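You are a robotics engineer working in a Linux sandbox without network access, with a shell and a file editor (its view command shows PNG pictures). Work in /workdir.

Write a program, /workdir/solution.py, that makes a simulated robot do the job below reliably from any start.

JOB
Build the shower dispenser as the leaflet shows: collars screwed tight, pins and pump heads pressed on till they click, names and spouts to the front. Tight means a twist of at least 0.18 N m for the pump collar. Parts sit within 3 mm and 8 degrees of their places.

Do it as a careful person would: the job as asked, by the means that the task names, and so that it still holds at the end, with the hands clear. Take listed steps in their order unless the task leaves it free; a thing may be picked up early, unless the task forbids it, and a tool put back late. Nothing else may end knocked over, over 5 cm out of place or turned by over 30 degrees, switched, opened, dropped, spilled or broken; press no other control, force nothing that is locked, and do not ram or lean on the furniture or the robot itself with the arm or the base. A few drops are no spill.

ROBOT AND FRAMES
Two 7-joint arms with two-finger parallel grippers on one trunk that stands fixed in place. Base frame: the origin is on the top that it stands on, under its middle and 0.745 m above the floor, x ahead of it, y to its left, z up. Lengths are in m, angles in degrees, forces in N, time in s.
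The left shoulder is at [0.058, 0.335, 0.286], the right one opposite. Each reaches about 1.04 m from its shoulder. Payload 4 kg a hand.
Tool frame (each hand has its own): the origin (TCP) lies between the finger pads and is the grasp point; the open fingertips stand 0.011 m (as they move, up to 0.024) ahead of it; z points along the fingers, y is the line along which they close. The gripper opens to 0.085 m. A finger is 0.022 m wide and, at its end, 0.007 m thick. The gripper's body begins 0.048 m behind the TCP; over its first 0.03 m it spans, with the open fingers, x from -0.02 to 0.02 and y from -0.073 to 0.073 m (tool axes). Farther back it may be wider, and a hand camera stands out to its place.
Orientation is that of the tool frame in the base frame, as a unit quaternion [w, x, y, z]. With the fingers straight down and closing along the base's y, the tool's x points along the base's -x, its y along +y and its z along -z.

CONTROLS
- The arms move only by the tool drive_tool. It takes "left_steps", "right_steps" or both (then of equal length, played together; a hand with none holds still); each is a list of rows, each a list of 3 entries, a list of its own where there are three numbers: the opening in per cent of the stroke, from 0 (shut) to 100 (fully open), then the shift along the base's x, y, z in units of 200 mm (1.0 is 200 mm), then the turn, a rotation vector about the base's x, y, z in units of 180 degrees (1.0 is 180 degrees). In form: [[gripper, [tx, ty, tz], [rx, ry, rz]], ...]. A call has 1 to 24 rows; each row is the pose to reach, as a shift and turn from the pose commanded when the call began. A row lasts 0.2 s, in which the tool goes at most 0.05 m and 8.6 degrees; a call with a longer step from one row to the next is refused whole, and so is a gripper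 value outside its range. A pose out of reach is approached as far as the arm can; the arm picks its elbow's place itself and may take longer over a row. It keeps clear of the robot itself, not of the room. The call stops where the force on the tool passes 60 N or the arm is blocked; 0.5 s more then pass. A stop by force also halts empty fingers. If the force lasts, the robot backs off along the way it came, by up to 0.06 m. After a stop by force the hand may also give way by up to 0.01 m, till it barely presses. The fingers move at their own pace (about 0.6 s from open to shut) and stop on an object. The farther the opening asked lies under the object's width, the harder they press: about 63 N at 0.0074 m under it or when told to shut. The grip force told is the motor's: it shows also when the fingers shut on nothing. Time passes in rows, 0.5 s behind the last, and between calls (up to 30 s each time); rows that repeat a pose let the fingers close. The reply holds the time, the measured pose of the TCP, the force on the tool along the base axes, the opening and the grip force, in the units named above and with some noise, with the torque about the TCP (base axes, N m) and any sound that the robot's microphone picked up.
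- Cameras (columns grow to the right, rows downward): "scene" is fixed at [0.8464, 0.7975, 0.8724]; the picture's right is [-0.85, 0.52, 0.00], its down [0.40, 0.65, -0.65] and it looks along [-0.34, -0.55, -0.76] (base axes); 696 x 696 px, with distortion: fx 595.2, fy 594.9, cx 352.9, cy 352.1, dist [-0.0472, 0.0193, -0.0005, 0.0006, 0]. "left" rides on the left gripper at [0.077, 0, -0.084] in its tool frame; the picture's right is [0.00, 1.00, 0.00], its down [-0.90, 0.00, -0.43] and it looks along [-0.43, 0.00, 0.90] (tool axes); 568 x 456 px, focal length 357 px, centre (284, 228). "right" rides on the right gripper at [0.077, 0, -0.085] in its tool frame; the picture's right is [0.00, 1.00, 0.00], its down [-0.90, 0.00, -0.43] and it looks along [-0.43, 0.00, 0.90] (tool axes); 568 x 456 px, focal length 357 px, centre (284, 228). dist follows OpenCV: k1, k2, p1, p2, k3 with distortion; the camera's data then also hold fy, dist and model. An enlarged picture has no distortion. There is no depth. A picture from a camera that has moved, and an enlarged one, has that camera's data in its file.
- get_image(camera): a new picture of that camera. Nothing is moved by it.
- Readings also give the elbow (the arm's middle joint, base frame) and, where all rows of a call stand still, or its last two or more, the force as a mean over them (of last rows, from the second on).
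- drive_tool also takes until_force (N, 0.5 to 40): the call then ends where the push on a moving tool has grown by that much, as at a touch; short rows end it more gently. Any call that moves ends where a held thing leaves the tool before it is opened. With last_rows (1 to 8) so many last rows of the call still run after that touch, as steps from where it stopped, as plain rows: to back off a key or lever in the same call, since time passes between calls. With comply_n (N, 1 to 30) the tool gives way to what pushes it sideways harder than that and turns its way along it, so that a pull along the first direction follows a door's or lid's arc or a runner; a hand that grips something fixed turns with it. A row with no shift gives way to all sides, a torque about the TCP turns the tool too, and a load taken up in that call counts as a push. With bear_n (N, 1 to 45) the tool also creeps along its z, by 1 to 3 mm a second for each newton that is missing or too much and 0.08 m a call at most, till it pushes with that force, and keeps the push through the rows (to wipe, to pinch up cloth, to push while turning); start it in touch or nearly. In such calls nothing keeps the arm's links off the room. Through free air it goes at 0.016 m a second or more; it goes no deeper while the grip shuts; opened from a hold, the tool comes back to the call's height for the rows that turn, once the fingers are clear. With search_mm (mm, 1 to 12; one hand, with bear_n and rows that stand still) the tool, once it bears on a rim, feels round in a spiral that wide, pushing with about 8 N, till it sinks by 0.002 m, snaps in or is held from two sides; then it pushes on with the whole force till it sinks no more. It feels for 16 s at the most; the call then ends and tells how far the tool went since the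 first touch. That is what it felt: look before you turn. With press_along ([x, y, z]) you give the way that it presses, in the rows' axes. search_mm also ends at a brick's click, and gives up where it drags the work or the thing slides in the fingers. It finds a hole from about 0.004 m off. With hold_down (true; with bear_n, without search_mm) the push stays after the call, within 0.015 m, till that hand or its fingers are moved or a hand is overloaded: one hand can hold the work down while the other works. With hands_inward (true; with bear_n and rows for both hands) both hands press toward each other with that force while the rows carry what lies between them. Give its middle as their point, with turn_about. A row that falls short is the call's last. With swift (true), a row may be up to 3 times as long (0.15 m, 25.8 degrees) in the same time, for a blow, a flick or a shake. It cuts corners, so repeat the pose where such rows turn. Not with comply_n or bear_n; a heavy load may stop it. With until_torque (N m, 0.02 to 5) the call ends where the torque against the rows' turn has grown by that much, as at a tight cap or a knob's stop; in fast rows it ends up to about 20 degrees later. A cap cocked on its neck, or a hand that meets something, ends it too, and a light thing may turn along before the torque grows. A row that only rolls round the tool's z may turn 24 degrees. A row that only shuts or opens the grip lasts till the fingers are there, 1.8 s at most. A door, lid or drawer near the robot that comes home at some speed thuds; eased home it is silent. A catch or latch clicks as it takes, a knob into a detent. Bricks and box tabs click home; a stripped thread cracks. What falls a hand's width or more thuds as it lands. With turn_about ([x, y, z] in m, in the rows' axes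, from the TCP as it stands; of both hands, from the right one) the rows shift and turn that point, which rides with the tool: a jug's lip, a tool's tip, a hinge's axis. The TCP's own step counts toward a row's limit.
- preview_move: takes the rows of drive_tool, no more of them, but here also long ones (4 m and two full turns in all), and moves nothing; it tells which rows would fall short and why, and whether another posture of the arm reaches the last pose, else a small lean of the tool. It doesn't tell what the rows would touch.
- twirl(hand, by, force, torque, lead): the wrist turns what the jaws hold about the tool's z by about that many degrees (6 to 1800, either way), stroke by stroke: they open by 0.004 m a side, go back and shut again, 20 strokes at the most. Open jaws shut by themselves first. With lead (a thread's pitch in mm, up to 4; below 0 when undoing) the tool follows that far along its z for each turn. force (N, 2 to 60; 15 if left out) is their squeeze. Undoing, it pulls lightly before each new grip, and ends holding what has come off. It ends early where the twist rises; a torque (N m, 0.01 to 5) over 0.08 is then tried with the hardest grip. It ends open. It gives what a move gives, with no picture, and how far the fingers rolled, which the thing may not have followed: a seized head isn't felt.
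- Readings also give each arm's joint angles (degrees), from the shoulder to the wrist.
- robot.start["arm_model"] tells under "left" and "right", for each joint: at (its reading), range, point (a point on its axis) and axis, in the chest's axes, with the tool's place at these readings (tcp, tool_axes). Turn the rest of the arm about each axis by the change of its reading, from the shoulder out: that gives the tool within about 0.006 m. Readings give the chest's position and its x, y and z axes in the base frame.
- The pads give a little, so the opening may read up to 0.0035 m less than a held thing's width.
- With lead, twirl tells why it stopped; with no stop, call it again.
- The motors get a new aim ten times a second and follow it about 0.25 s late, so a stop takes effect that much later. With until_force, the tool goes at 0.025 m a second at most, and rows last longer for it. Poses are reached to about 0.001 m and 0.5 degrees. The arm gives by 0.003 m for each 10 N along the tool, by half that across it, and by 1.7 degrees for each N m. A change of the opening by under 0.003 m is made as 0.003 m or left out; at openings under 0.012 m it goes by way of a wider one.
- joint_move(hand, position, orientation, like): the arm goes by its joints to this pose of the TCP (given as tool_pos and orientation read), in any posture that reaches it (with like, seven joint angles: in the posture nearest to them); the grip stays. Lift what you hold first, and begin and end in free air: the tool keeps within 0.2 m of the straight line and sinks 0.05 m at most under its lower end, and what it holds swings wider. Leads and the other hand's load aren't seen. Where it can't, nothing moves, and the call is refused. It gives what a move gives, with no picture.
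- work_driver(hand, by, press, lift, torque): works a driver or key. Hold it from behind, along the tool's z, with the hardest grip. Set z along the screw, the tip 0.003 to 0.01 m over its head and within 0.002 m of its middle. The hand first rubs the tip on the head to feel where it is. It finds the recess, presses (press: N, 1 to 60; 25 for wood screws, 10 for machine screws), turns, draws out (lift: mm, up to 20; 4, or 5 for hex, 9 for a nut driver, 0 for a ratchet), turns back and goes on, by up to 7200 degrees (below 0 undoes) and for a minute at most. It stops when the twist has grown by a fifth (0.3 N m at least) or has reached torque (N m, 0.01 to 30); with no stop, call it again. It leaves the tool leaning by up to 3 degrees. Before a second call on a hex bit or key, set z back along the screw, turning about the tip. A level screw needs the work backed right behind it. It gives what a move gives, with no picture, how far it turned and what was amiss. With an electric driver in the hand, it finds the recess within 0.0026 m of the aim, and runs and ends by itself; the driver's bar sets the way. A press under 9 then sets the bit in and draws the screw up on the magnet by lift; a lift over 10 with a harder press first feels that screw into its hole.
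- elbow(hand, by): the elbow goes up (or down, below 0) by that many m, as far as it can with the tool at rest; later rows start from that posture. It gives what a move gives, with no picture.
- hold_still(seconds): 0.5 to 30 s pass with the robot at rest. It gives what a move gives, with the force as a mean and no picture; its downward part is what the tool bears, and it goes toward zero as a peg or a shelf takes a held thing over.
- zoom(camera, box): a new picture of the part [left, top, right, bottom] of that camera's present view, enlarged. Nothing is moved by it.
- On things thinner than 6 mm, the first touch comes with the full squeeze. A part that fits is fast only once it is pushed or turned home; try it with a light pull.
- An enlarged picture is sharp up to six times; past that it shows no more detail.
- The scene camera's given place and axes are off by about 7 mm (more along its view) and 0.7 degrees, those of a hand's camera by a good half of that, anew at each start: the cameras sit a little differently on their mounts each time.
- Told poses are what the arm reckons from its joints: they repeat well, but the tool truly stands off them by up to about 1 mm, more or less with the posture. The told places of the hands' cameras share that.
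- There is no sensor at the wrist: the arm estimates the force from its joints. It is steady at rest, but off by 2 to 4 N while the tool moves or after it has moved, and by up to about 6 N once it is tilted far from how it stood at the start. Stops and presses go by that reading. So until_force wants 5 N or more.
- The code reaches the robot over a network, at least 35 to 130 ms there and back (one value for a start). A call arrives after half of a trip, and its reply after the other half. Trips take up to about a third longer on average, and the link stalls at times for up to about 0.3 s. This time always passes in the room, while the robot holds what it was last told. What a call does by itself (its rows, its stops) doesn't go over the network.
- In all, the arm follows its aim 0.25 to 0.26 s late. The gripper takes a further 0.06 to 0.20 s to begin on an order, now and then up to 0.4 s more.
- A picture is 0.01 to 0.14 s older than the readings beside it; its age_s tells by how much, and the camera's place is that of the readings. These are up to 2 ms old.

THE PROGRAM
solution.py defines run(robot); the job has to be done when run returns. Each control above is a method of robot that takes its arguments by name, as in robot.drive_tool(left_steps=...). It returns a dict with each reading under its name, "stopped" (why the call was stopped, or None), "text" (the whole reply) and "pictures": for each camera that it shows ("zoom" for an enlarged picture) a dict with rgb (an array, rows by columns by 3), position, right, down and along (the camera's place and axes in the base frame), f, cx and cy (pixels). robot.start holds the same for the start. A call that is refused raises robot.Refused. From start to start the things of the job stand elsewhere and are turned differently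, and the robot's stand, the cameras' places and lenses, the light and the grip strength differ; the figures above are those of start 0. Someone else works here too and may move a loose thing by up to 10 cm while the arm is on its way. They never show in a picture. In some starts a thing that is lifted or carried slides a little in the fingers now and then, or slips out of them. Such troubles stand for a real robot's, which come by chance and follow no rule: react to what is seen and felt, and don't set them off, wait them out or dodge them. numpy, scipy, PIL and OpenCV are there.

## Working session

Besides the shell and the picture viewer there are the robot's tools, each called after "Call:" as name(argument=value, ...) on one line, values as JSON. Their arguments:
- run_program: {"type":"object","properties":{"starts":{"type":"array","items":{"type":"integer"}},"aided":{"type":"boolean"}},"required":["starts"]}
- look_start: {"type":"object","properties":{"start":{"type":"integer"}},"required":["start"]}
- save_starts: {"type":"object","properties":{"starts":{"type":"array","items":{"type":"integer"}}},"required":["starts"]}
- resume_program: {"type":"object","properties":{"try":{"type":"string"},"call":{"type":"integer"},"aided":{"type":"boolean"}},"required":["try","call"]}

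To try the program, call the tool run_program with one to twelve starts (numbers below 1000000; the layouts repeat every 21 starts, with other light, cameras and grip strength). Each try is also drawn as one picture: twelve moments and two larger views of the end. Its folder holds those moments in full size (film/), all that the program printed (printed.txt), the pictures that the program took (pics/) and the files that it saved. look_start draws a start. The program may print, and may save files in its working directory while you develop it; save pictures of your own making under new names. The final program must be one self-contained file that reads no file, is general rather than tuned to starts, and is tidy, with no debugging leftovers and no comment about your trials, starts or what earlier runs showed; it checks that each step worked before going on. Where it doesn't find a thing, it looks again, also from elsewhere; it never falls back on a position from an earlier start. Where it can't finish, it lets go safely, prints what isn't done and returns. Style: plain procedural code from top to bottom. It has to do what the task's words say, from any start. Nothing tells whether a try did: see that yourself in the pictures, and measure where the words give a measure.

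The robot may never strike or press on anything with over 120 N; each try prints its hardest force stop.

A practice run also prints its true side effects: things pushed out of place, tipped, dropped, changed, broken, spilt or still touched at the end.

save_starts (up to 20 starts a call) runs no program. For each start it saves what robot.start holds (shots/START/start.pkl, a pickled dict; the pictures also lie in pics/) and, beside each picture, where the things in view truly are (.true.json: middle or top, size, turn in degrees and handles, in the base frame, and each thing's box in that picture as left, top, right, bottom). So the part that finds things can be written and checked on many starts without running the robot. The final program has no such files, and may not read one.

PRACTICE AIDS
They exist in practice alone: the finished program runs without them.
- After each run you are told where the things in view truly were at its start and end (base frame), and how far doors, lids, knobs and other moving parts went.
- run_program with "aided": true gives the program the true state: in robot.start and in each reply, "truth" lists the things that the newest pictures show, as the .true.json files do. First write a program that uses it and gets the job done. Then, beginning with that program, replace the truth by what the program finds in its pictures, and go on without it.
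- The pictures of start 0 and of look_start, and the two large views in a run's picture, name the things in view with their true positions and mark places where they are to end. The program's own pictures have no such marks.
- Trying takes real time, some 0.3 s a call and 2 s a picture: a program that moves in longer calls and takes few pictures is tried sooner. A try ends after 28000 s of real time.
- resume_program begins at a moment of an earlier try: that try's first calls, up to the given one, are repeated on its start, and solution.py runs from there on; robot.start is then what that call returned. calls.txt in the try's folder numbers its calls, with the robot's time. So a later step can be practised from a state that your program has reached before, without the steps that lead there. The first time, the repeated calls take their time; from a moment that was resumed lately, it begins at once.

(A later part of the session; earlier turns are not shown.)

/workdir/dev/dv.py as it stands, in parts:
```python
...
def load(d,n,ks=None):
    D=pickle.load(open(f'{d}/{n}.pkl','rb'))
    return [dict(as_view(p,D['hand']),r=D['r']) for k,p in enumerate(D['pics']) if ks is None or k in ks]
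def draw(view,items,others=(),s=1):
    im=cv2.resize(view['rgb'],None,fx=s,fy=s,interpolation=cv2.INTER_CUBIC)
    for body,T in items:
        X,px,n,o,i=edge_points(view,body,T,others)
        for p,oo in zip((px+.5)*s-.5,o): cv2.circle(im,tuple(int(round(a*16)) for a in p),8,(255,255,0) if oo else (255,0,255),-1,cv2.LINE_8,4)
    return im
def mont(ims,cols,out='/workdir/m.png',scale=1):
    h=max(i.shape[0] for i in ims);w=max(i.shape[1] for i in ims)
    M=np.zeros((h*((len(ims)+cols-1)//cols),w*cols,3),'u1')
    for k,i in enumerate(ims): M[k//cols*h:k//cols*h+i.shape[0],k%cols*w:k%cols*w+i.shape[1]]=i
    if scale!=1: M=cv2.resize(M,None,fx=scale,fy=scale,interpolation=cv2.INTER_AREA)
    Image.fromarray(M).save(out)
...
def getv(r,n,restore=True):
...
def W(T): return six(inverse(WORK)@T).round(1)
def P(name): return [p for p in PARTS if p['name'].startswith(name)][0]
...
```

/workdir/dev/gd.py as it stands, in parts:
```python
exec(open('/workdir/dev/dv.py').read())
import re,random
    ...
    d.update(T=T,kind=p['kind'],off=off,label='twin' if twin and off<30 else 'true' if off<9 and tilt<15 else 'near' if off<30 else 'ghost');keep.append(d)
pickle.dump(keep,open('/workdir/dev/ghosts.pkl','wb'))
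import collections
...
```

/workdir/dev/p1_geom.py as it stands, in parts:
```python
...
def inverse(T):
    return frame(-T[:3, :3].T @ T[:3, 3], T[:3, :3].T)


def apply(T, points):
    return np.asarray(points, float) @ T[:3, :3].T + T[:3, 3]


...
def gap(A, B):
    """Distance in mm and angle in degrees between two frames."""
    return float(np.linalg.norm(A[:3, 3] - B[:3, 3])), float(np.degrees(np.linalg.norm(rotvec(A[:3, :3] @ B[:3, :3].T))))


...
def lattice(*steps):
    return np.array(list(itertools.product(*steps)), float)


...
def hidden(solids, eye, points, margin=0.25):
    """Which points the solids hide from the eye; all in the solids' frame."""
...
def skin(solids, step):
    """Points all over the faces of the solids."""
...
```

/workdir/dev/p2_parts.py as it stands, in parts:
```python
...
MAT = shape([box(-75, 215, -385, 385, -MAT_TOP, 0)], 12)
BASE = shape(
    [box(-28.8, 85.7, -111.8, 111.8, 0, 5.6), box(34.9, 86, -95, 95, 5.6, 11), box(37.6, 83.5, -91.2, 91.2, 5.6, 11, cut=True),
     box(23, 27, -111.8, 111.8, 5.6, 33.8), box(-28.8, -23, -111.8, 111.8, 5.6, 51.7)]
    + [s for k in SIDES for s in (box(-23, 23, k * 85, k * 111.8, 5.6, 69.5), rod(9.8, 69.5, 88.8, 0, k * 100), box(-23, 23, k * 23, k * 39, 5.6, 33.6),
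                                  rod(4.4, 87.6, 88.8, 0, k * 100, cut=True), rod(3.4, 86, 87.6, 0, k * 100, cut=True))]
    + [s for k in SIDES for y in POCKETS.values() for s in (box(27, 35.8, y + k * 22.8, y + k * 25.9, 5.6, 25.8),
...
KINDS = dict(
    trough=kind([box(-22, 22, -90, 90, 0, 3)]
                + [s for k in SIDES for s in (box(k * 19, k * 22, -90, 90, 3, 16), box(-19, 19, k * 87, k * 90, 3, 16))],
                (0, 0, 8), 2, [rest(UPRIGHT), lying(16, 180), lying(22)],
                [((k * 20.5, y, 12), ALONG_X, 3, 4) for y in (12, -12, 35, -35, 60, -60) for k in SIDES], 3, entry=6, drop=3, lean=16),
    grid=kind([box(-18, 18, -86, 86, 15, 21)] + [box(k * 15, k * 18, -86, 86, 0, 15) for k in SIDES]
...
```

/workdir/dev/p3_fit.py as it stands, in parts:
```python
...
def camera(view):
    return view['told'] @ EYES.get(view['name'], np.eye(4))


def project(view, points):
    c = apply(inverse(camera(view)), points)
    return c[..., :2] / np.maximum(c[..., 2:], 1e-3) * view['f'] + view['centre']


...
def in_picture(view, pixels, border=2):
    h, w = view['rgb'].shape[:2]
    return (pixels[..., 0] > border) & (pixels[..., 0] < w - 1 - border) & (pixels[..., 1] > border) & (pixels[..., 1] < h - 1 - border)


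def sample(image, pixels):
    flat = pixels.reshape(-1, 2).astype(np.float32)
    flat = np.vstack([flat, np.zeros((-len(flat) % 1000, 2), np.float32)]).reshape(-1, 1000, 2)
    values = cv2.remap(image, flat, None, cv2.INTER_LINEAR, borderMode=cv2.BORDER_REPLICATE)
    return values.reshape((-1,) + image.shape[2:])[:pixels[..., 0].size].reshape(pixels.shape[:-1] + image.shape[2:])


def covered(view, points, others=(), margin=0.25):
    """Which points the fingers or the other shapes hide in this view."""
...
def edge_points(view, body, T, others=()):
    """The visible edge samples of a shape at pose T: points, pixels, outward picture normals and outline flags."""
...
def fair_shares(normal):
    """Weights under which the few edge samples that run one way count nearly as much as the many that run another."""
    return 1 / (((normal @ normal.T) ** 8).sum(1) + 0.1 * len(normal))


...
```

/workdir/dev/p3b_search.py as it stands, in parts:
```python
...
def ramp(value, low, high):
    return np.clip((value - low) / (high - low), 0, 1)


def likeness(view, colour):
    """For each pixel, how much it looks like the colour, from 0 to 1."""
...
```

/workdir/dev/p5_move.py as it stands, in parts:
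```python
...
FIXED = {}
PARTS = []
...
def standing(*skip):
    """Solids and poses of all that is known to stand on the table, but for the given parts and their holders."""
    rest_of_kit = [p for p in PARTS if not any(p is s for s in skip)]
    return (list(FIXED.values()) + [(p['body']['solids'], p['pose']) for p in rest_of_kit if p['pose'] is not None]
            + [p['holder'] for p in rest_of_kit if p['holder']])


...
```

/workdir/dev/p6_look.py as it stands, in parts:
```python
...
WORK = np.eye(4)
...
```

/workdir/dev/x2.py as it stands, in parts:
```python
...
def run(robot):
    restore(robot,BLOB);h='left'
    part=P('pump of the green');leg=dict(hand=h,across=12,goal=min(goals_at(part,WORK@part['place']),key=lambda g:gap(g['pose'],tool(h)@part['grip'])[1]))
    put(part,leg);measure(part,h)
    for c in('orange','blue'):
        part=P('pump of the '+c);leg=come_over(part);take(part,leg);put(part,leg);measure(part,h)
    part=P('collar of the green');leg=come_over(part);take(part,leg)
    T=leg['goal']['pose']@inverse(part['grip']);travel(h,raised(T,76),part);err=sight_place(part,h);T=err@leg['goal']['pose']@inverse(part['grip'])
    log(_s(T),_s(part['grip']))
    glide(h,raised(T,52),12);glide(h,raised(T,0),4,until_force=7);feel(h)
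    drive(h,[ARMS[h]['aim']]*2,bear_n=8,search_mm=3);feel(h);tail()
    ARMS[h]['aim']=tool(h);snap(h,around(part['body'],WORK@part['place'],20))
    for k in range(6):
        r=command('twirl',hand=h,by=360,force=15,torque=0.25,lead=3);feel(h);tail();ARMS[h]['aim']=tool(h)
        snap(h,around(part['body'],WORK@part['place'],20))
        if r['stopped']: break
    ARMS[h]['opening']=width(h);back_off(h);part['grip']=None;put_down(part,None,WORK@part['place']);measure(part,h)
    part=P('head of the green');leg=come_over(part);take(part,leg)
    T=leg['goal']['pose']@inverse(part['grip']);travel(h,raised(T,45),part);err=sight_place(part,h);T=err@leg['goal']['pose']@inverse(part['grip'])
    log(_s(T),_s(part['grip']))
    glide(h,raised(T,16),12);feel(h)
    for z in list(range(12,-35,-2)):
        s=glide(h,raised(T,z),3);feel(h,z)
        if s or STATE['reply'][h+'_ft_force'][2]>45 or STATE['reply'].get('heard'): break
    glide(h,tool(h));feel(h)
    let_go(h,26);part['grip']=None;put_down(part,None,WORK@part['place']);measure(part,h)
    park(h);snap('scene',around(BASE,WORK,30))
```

```bash
cd /workdir; cat > dev/gf.py <<'E'
exec(open('/workdir/dev/dv.py').read())
import random
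D=pickle.load(open('/workdir/dev/ghosts.pkl','rb'));random.seed(0);random.shuffle(D)
cnt={};rows=[]
for d in D:
    key=(d['kind'],d['label'],d['way']<0,d['ready']);cnt[key]=cnt.get(key,0)+1
    if cnt[key]>(45 if d['ready'] else 12): continue
    v=getv(d['r'],d['k']);p=P(d['name']);T=d['T'];body=p['body'];others=standing(p)
    if d['way']==0 and p['kind']=='pump': continue
    X,px,n,o,_=edge_points(v,body,T,others);eye=camera(v)[:3,3]
    if len(X)<10: continue
    scale=v['f']/np.linalg.norm(X.mean(0)-eye)
    known=[edge_points(v,b,U,others) for b,U in [(BASE,WORK),(MAT,FIXED['mat'][1])]+[(q['body'],q['pose']) for q in PARTS if q is not p and q['pose'] is not None]]
    kp,kn=np.vstack([k[1] for k in known]),np.vstack([k[2] for k in known])
    dd=px[:,None]-kp;across=np.abs((dd*kn).sum(2));dist=np.linalg.norm(dd,axis=2)
    co=((across<.8*scale+.5)&(dist<2.2*scale+1)&(np.abs(n@kn.T)>.9)).any(1) if len(kp) else np.zeros(len(px),bool)
    w=fair_shares(n)
    S=skin(body['solids'],max(p['size']/40,1));S=S[~hidden(body['solids'],apply(inverse(T),eye),S)];S=apply(T,S);ip=project(v,S)
    ok=in_picture(v,ip,3)&~covered(v,S,others,-1);ip=ip[ok]
    ip=ip[np.linalg.norm(ip[:,None]-px,axis=2).min(1)>1.6*scale+2]
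    g=np.hypot(*[np.linalg.norm(sample(v['soft'],ip+e)-sample(v['soft'],ip-e),axis=1)/2 for e in np.eye(2)]) if len(ip) else np.zeros(1)
    lk=likeness(v,p['colour']);ins=sample(lk,ip).mean() if len(ip) else 1
    rows.append(dict(d,co=np.average(co,weights=w),rough=ramp(g,3,8).mean(),ins=ins,nin=len(ip),scale=scale))
pickle.dump(rows,open('/workdir/dev/gfeat.pkl','wb'))
for kd in KINDS:
    for lab in('true','near','twin','ghost'):
        R=[x for x in rows if x['kind']==kd and x['label']==lab]
        if R: print('%-7s%-6s%3d'%(kd,lab,len(R)),*['%s %s'%(f,np.percentile([x[f] for x in R],[3,25,50,75,97]).round(2)) for f in('score','co','rough','ins')])
E
time python dev/gf.py
```

```text
trough true   15 score [0.84 0.98 0.99 0.99 1.  ] co [0.   0.   0.   0.   0.02] rough [0.18 0.21 0.24 0.24 0.31] ins [0.67 0.8  0.84 0.91 0.97]
trough ghost   3 score [0.63 0.64 0.66 0.67 0.68] co [0. 0. 0. 0. 0.] rough [0.01 0.01 0.02 0.02 0.03] ins [0.96 0.97 0.97 0.97 0.98]
grid   true   20 score [0.75 0.89 0.95 0.97 0.98] co [0.   0.   0.   0.   0.01] rough [0.17 0.35 0.43 0.54 0.65] ins [0.99 1.   1.   1.   1.  ]
grid   ghost  12 score [0.61 0.68 0.7  0.71 0.75] co [0.01 0.11 0.24 0.36 0.54] rough [0.16 0.39 0.55 0.66 0.9 ] ins [0.4  0.51 0.8  0.88 1.  ]
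plate  true   56 score [0.65 0.79 0.9  0.94 0.98] co [0.   0.   0.   0.   0.07] rough [0.   0.01 0.04 0.43 0.79] ins [0.23 0.56 0.82 0.96 1.  ]
plate  near   41 score [0.73 0.76 0.79 0.86 0.95] co [0.   0.   0.   0.   0.02] rough [0.   0.01 0.06 0.29 0.36] ins [0.6  0.83 0.94 1.   1.  ]
plate  ghost  90 score [0.6  0.63 0.68 0.76 0.8 ] co [0.   0.   0.   0.   0.52] rough [0.   0.   0.01 0.22 0.48] ins [0.8 1.  1.  1.  1. ]
bottle true   40 score [0.84 0.94 0.95 0.95 0.99] co [0.   0.   0.   0.   0.02] rough [0.08 0.11 0.16 0.17 0.22] ins [0.89 0.95 0.97 0.97 0.99]
bottle near    4 score [0.65 0.71 0.73 0.73 0.73] co [0.   0.03 0.04 0.04 0.04] rough [0.12 0.12 0.12 0.14 0.18] ins [0.95 0.97 0.98 0.98 0.98]
bottle ghost   4 score [0.72 0.72 0.72 0.74 0.8 ] co [0.25 0.3  0.36 0.42 0.44] rough [0.19 0.2  0.21 0.21 0.21] ins [0.12 0.13 0.14 0.31 0.78]
bar    true   23 score [0.78 0.8  0.93 0.97 0.98] co [0. 0. 0. 0. 0.] rough [0.02 0.04 0.09 0.14 0.19] ins [0.86 0.9  0.92 0.94 0.97]
bar    near   16 score [0.62 0.66 0.68 0.74 0.81] co [0.   0.   0.   0.   0.16] rough [0.07 0.13 0.15 0.2  0.26] ins [0.89 0.89 0.9  0.92 0.97]
bar    ghost  12 score [0.61 0.64 0.66 0.72 0.78] co [0.   0.   0.26 0.67 0.77] rough [0.08 0.16 0.25 0.77 0.95] ins [0.63 0.79 0.91 0.97 1.  ]
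pump   true   49 score [0.6  0.7  0.77 0.79 0.82] co [0.   0.   0.   0.   0.07] rough [0.32 0.36 0.42 0.5  0.71] ins [0.82 0.91 0.98 1.   1.  ]
pump   near   19 score [0.6  0.64 0.65 0.68 0.72] co [0.   0.01 0.03 0.09 0.11] rough [0.31 0.4  0.5  0.61 0.79] ins [0.89 0.93 0.95 0.99 1.  ]
pump   ghost  14 score [0.6  0.62 0.62 0.64 0.75] co [0.07 0.19 0.3  0.44 0.63] rough [0.06 0.19 0.35 0.44 0.65] ins [0.56 0.68 0.81 0.88 0.98]
collar true   63 score [0.68 0.75 0.79 0.88 0.93] co [0.   0.   0.   0.   0.05] rough [0.01 0.04 0.09 0.26 0.69] ins [0.11 0.54 0.65 0.79 0.94]
collar twin    4 score [0.62 0.68 0.75 0.82 0.92] co [0.3  0.47 0.56 0.69 0.96] rough [0.15 0.16 0.18 0.24 0.37] ins [0.18 0.75 0.97 0.98 1.  ]
collar ghost 102 score [0.61 0.65 0.7  0.77 0.91] co [0.   0.01 0.2  0.41 0.63] rough [0.02 0.13 0.26 0.41 0.56] ins [0.12 0.39 0.84 0.99 1.  ]
head   true   20 score [0.8  0.93 0.95 0.95 0.96] co [0.   0.   0.   0.   0.08] rough [0.22 0.27 0.31 0.36 0.46] ins [0.99 1.   1.   1.   1.  ]
head   near   24 score [0.68 0.72 0.74 0.8  0.87] co [0.   0.02 0.03 0.04 0.09] rough [0.03 0.24 0.26 0.32 0.38] ins [0.82 1.   1.   1.   1.  ]
head   twin    2 score [0.82 0.84 0.87 0.9  0.92] co [0.03 0.17 0.32 0.48 0.61] rough [0.22 0.23 0.24 0.26 0.27] ins [1. 1. 1. 1. 1.]
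head   ghost  26 score [0.6  0.67 0.82 0.94 0.97] co [0.   0.   0.   0.03 0.35] rough [0.13 0.25 0.28 0.31 0.57] ins [0.5  0.93 1.   1.   1.  ]
real	0m59.189s
user	1m11.652s
sys	0m0.498s
```

```bash
cd /workdir; cat > dev/t1.py <<'E'
exec(open('/workdir/dev/dv.py').read())
R=pickle.load(open('/workdir/dev/gfeat.pkl','rb'))
R=[x for x in R if x['label'] in('ghost',) and x['co']<.12 and x['score']>.68];R.sort(key=lambda x:(x['kind'],-x['score']))
seen=[];ims=[]
for x in R:
    if any(y['r']==x['r'] and y['kind']==x['kind'] and gap(x['T'],y['T'])[0]<25 for y in seen): continue
    seen.append(x);v=getv(x['r'],x['k']);p=P(x['name']);im=draw(v,[(p['body'],x['T'])],standing(p))
    c=project(v,apply(x['T'],(p['body']['lo']+p['body']['hi'])/2));h=int(p['size']*x['scale']*.75)
    im=cv2.getRectSubPix(im,(2*h,2*h),(float(c[0]),float(c[1])));im=cv2.resize(im,(230,230),interpolation=cv2.INTER_AREA)
    cv2.putText(im,'%s %s w%d %.2f'%(x['r'][9:],x['kind'],x['way'],x['score']),(2,12),0,.42,(255,0,0),1);cv2.putText(im,'#%d %s'%(x['k'],W(x['T'])[:3].round()),(2,225),0,.42,(255,0,0),1);ims.append(im)
print(len(ims));mont(ims[:28],7)
E
python dev/t1.py
```

```text
48
```

View /workdir/m.png

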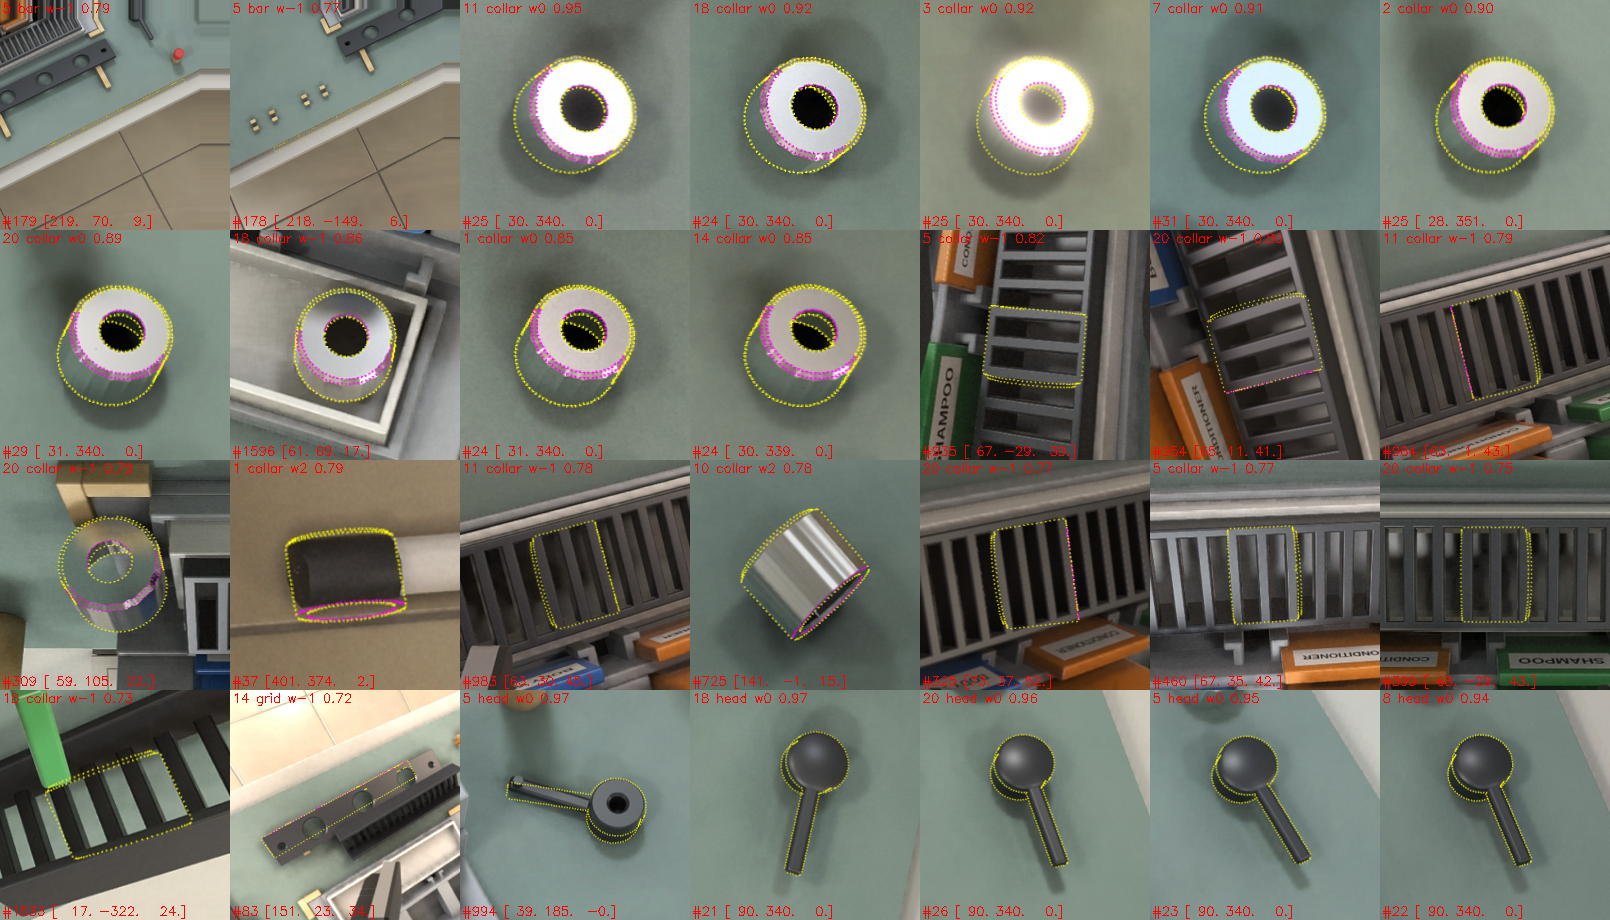

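```bash
cd /workdir; awk '$2>3370 && $2<3385' runs/020_start10/log.txt | grep -E "snap" | awk '{printf "%s %s|",$5,$6}'; awk '$2>3015 && $2<3030' runs/020_start10/log.txt | grep -E "snap" | awk '{printf "%s %s|",$5,$6}'; cat > dev/t1.py <<'E'
exec(open('/workdir/dev/dv.py').read())
ims=[]
for r,k,n in [('020_start10',int(sys.argv[1]),'head of the orange'),('020_start10',int(sys.argv[2]),'head of the green')]:
    v=getv(r,k);getv(r,k+1);p=P(n);T=p['pose']
    side=abs(T[2,2])<.5
    g=lattice(np.arange(-20,58,.1),np.arange(-6,24,.1) if side else np.arange(-15,15,.1)).reshape(780,300,2).transpose(1,0,2)
    pts=np.stack([g[...,0],0*g[...,0],g[...,1]],-1) if side else np.stack([g[...,0],g[...,1],0*g[...,0]],-1)
    im=np.ascontiguousarray(np.clip(sample(v['rgb'],project(v,apply(T,pts)))*1.8,0,255).astype('u1'))
    for x in range(0,780,50): cv2.line(im,(x,0),(x,6),(255,0,0));cv2.putText(im,str(x//10-20),(x,16),0,.35,(255,0,0))
    for y in range(10 if side else 0,300,50): cv2.line(im,(0,y),(6,y),(255,0,0));cv2.putText(im,str(y//10-(6 if side else 15)),(8,y+3),0,.35,(255,0,0))
    ims.append(im)
mont(ims,2)
E
```

```text
#836 f612|#837 f357|#838 f566|#771 f588|#772 f357|#773 f579|
```

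```bash
cd /workdir; python dev/t1.py 838 773
```

```text
Traceback (most recent call last):
  File "/workdir/dev/t1.py", line 5, in <module>
    side=abs(T[2,2])<.5
             ~^^^^^
TypeError: 'NoneType' object is not subscriptable
```

View /workdir/m.png

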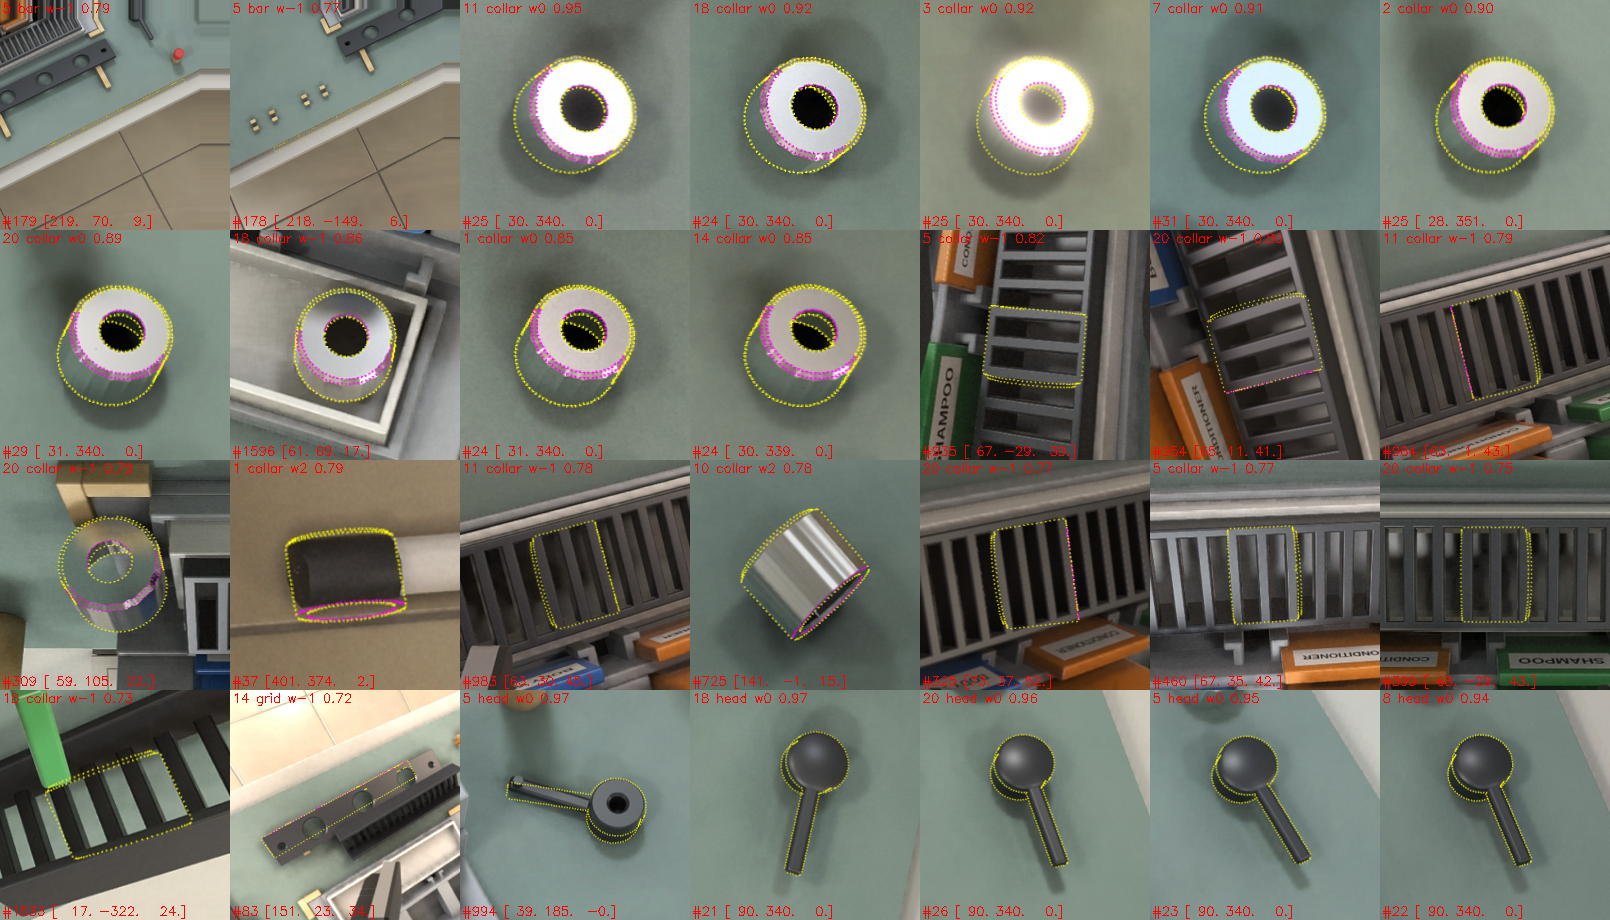

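```bash
cd /workdir; python dev/t1.py 836 771 && echo ok
```

```text
ok
```

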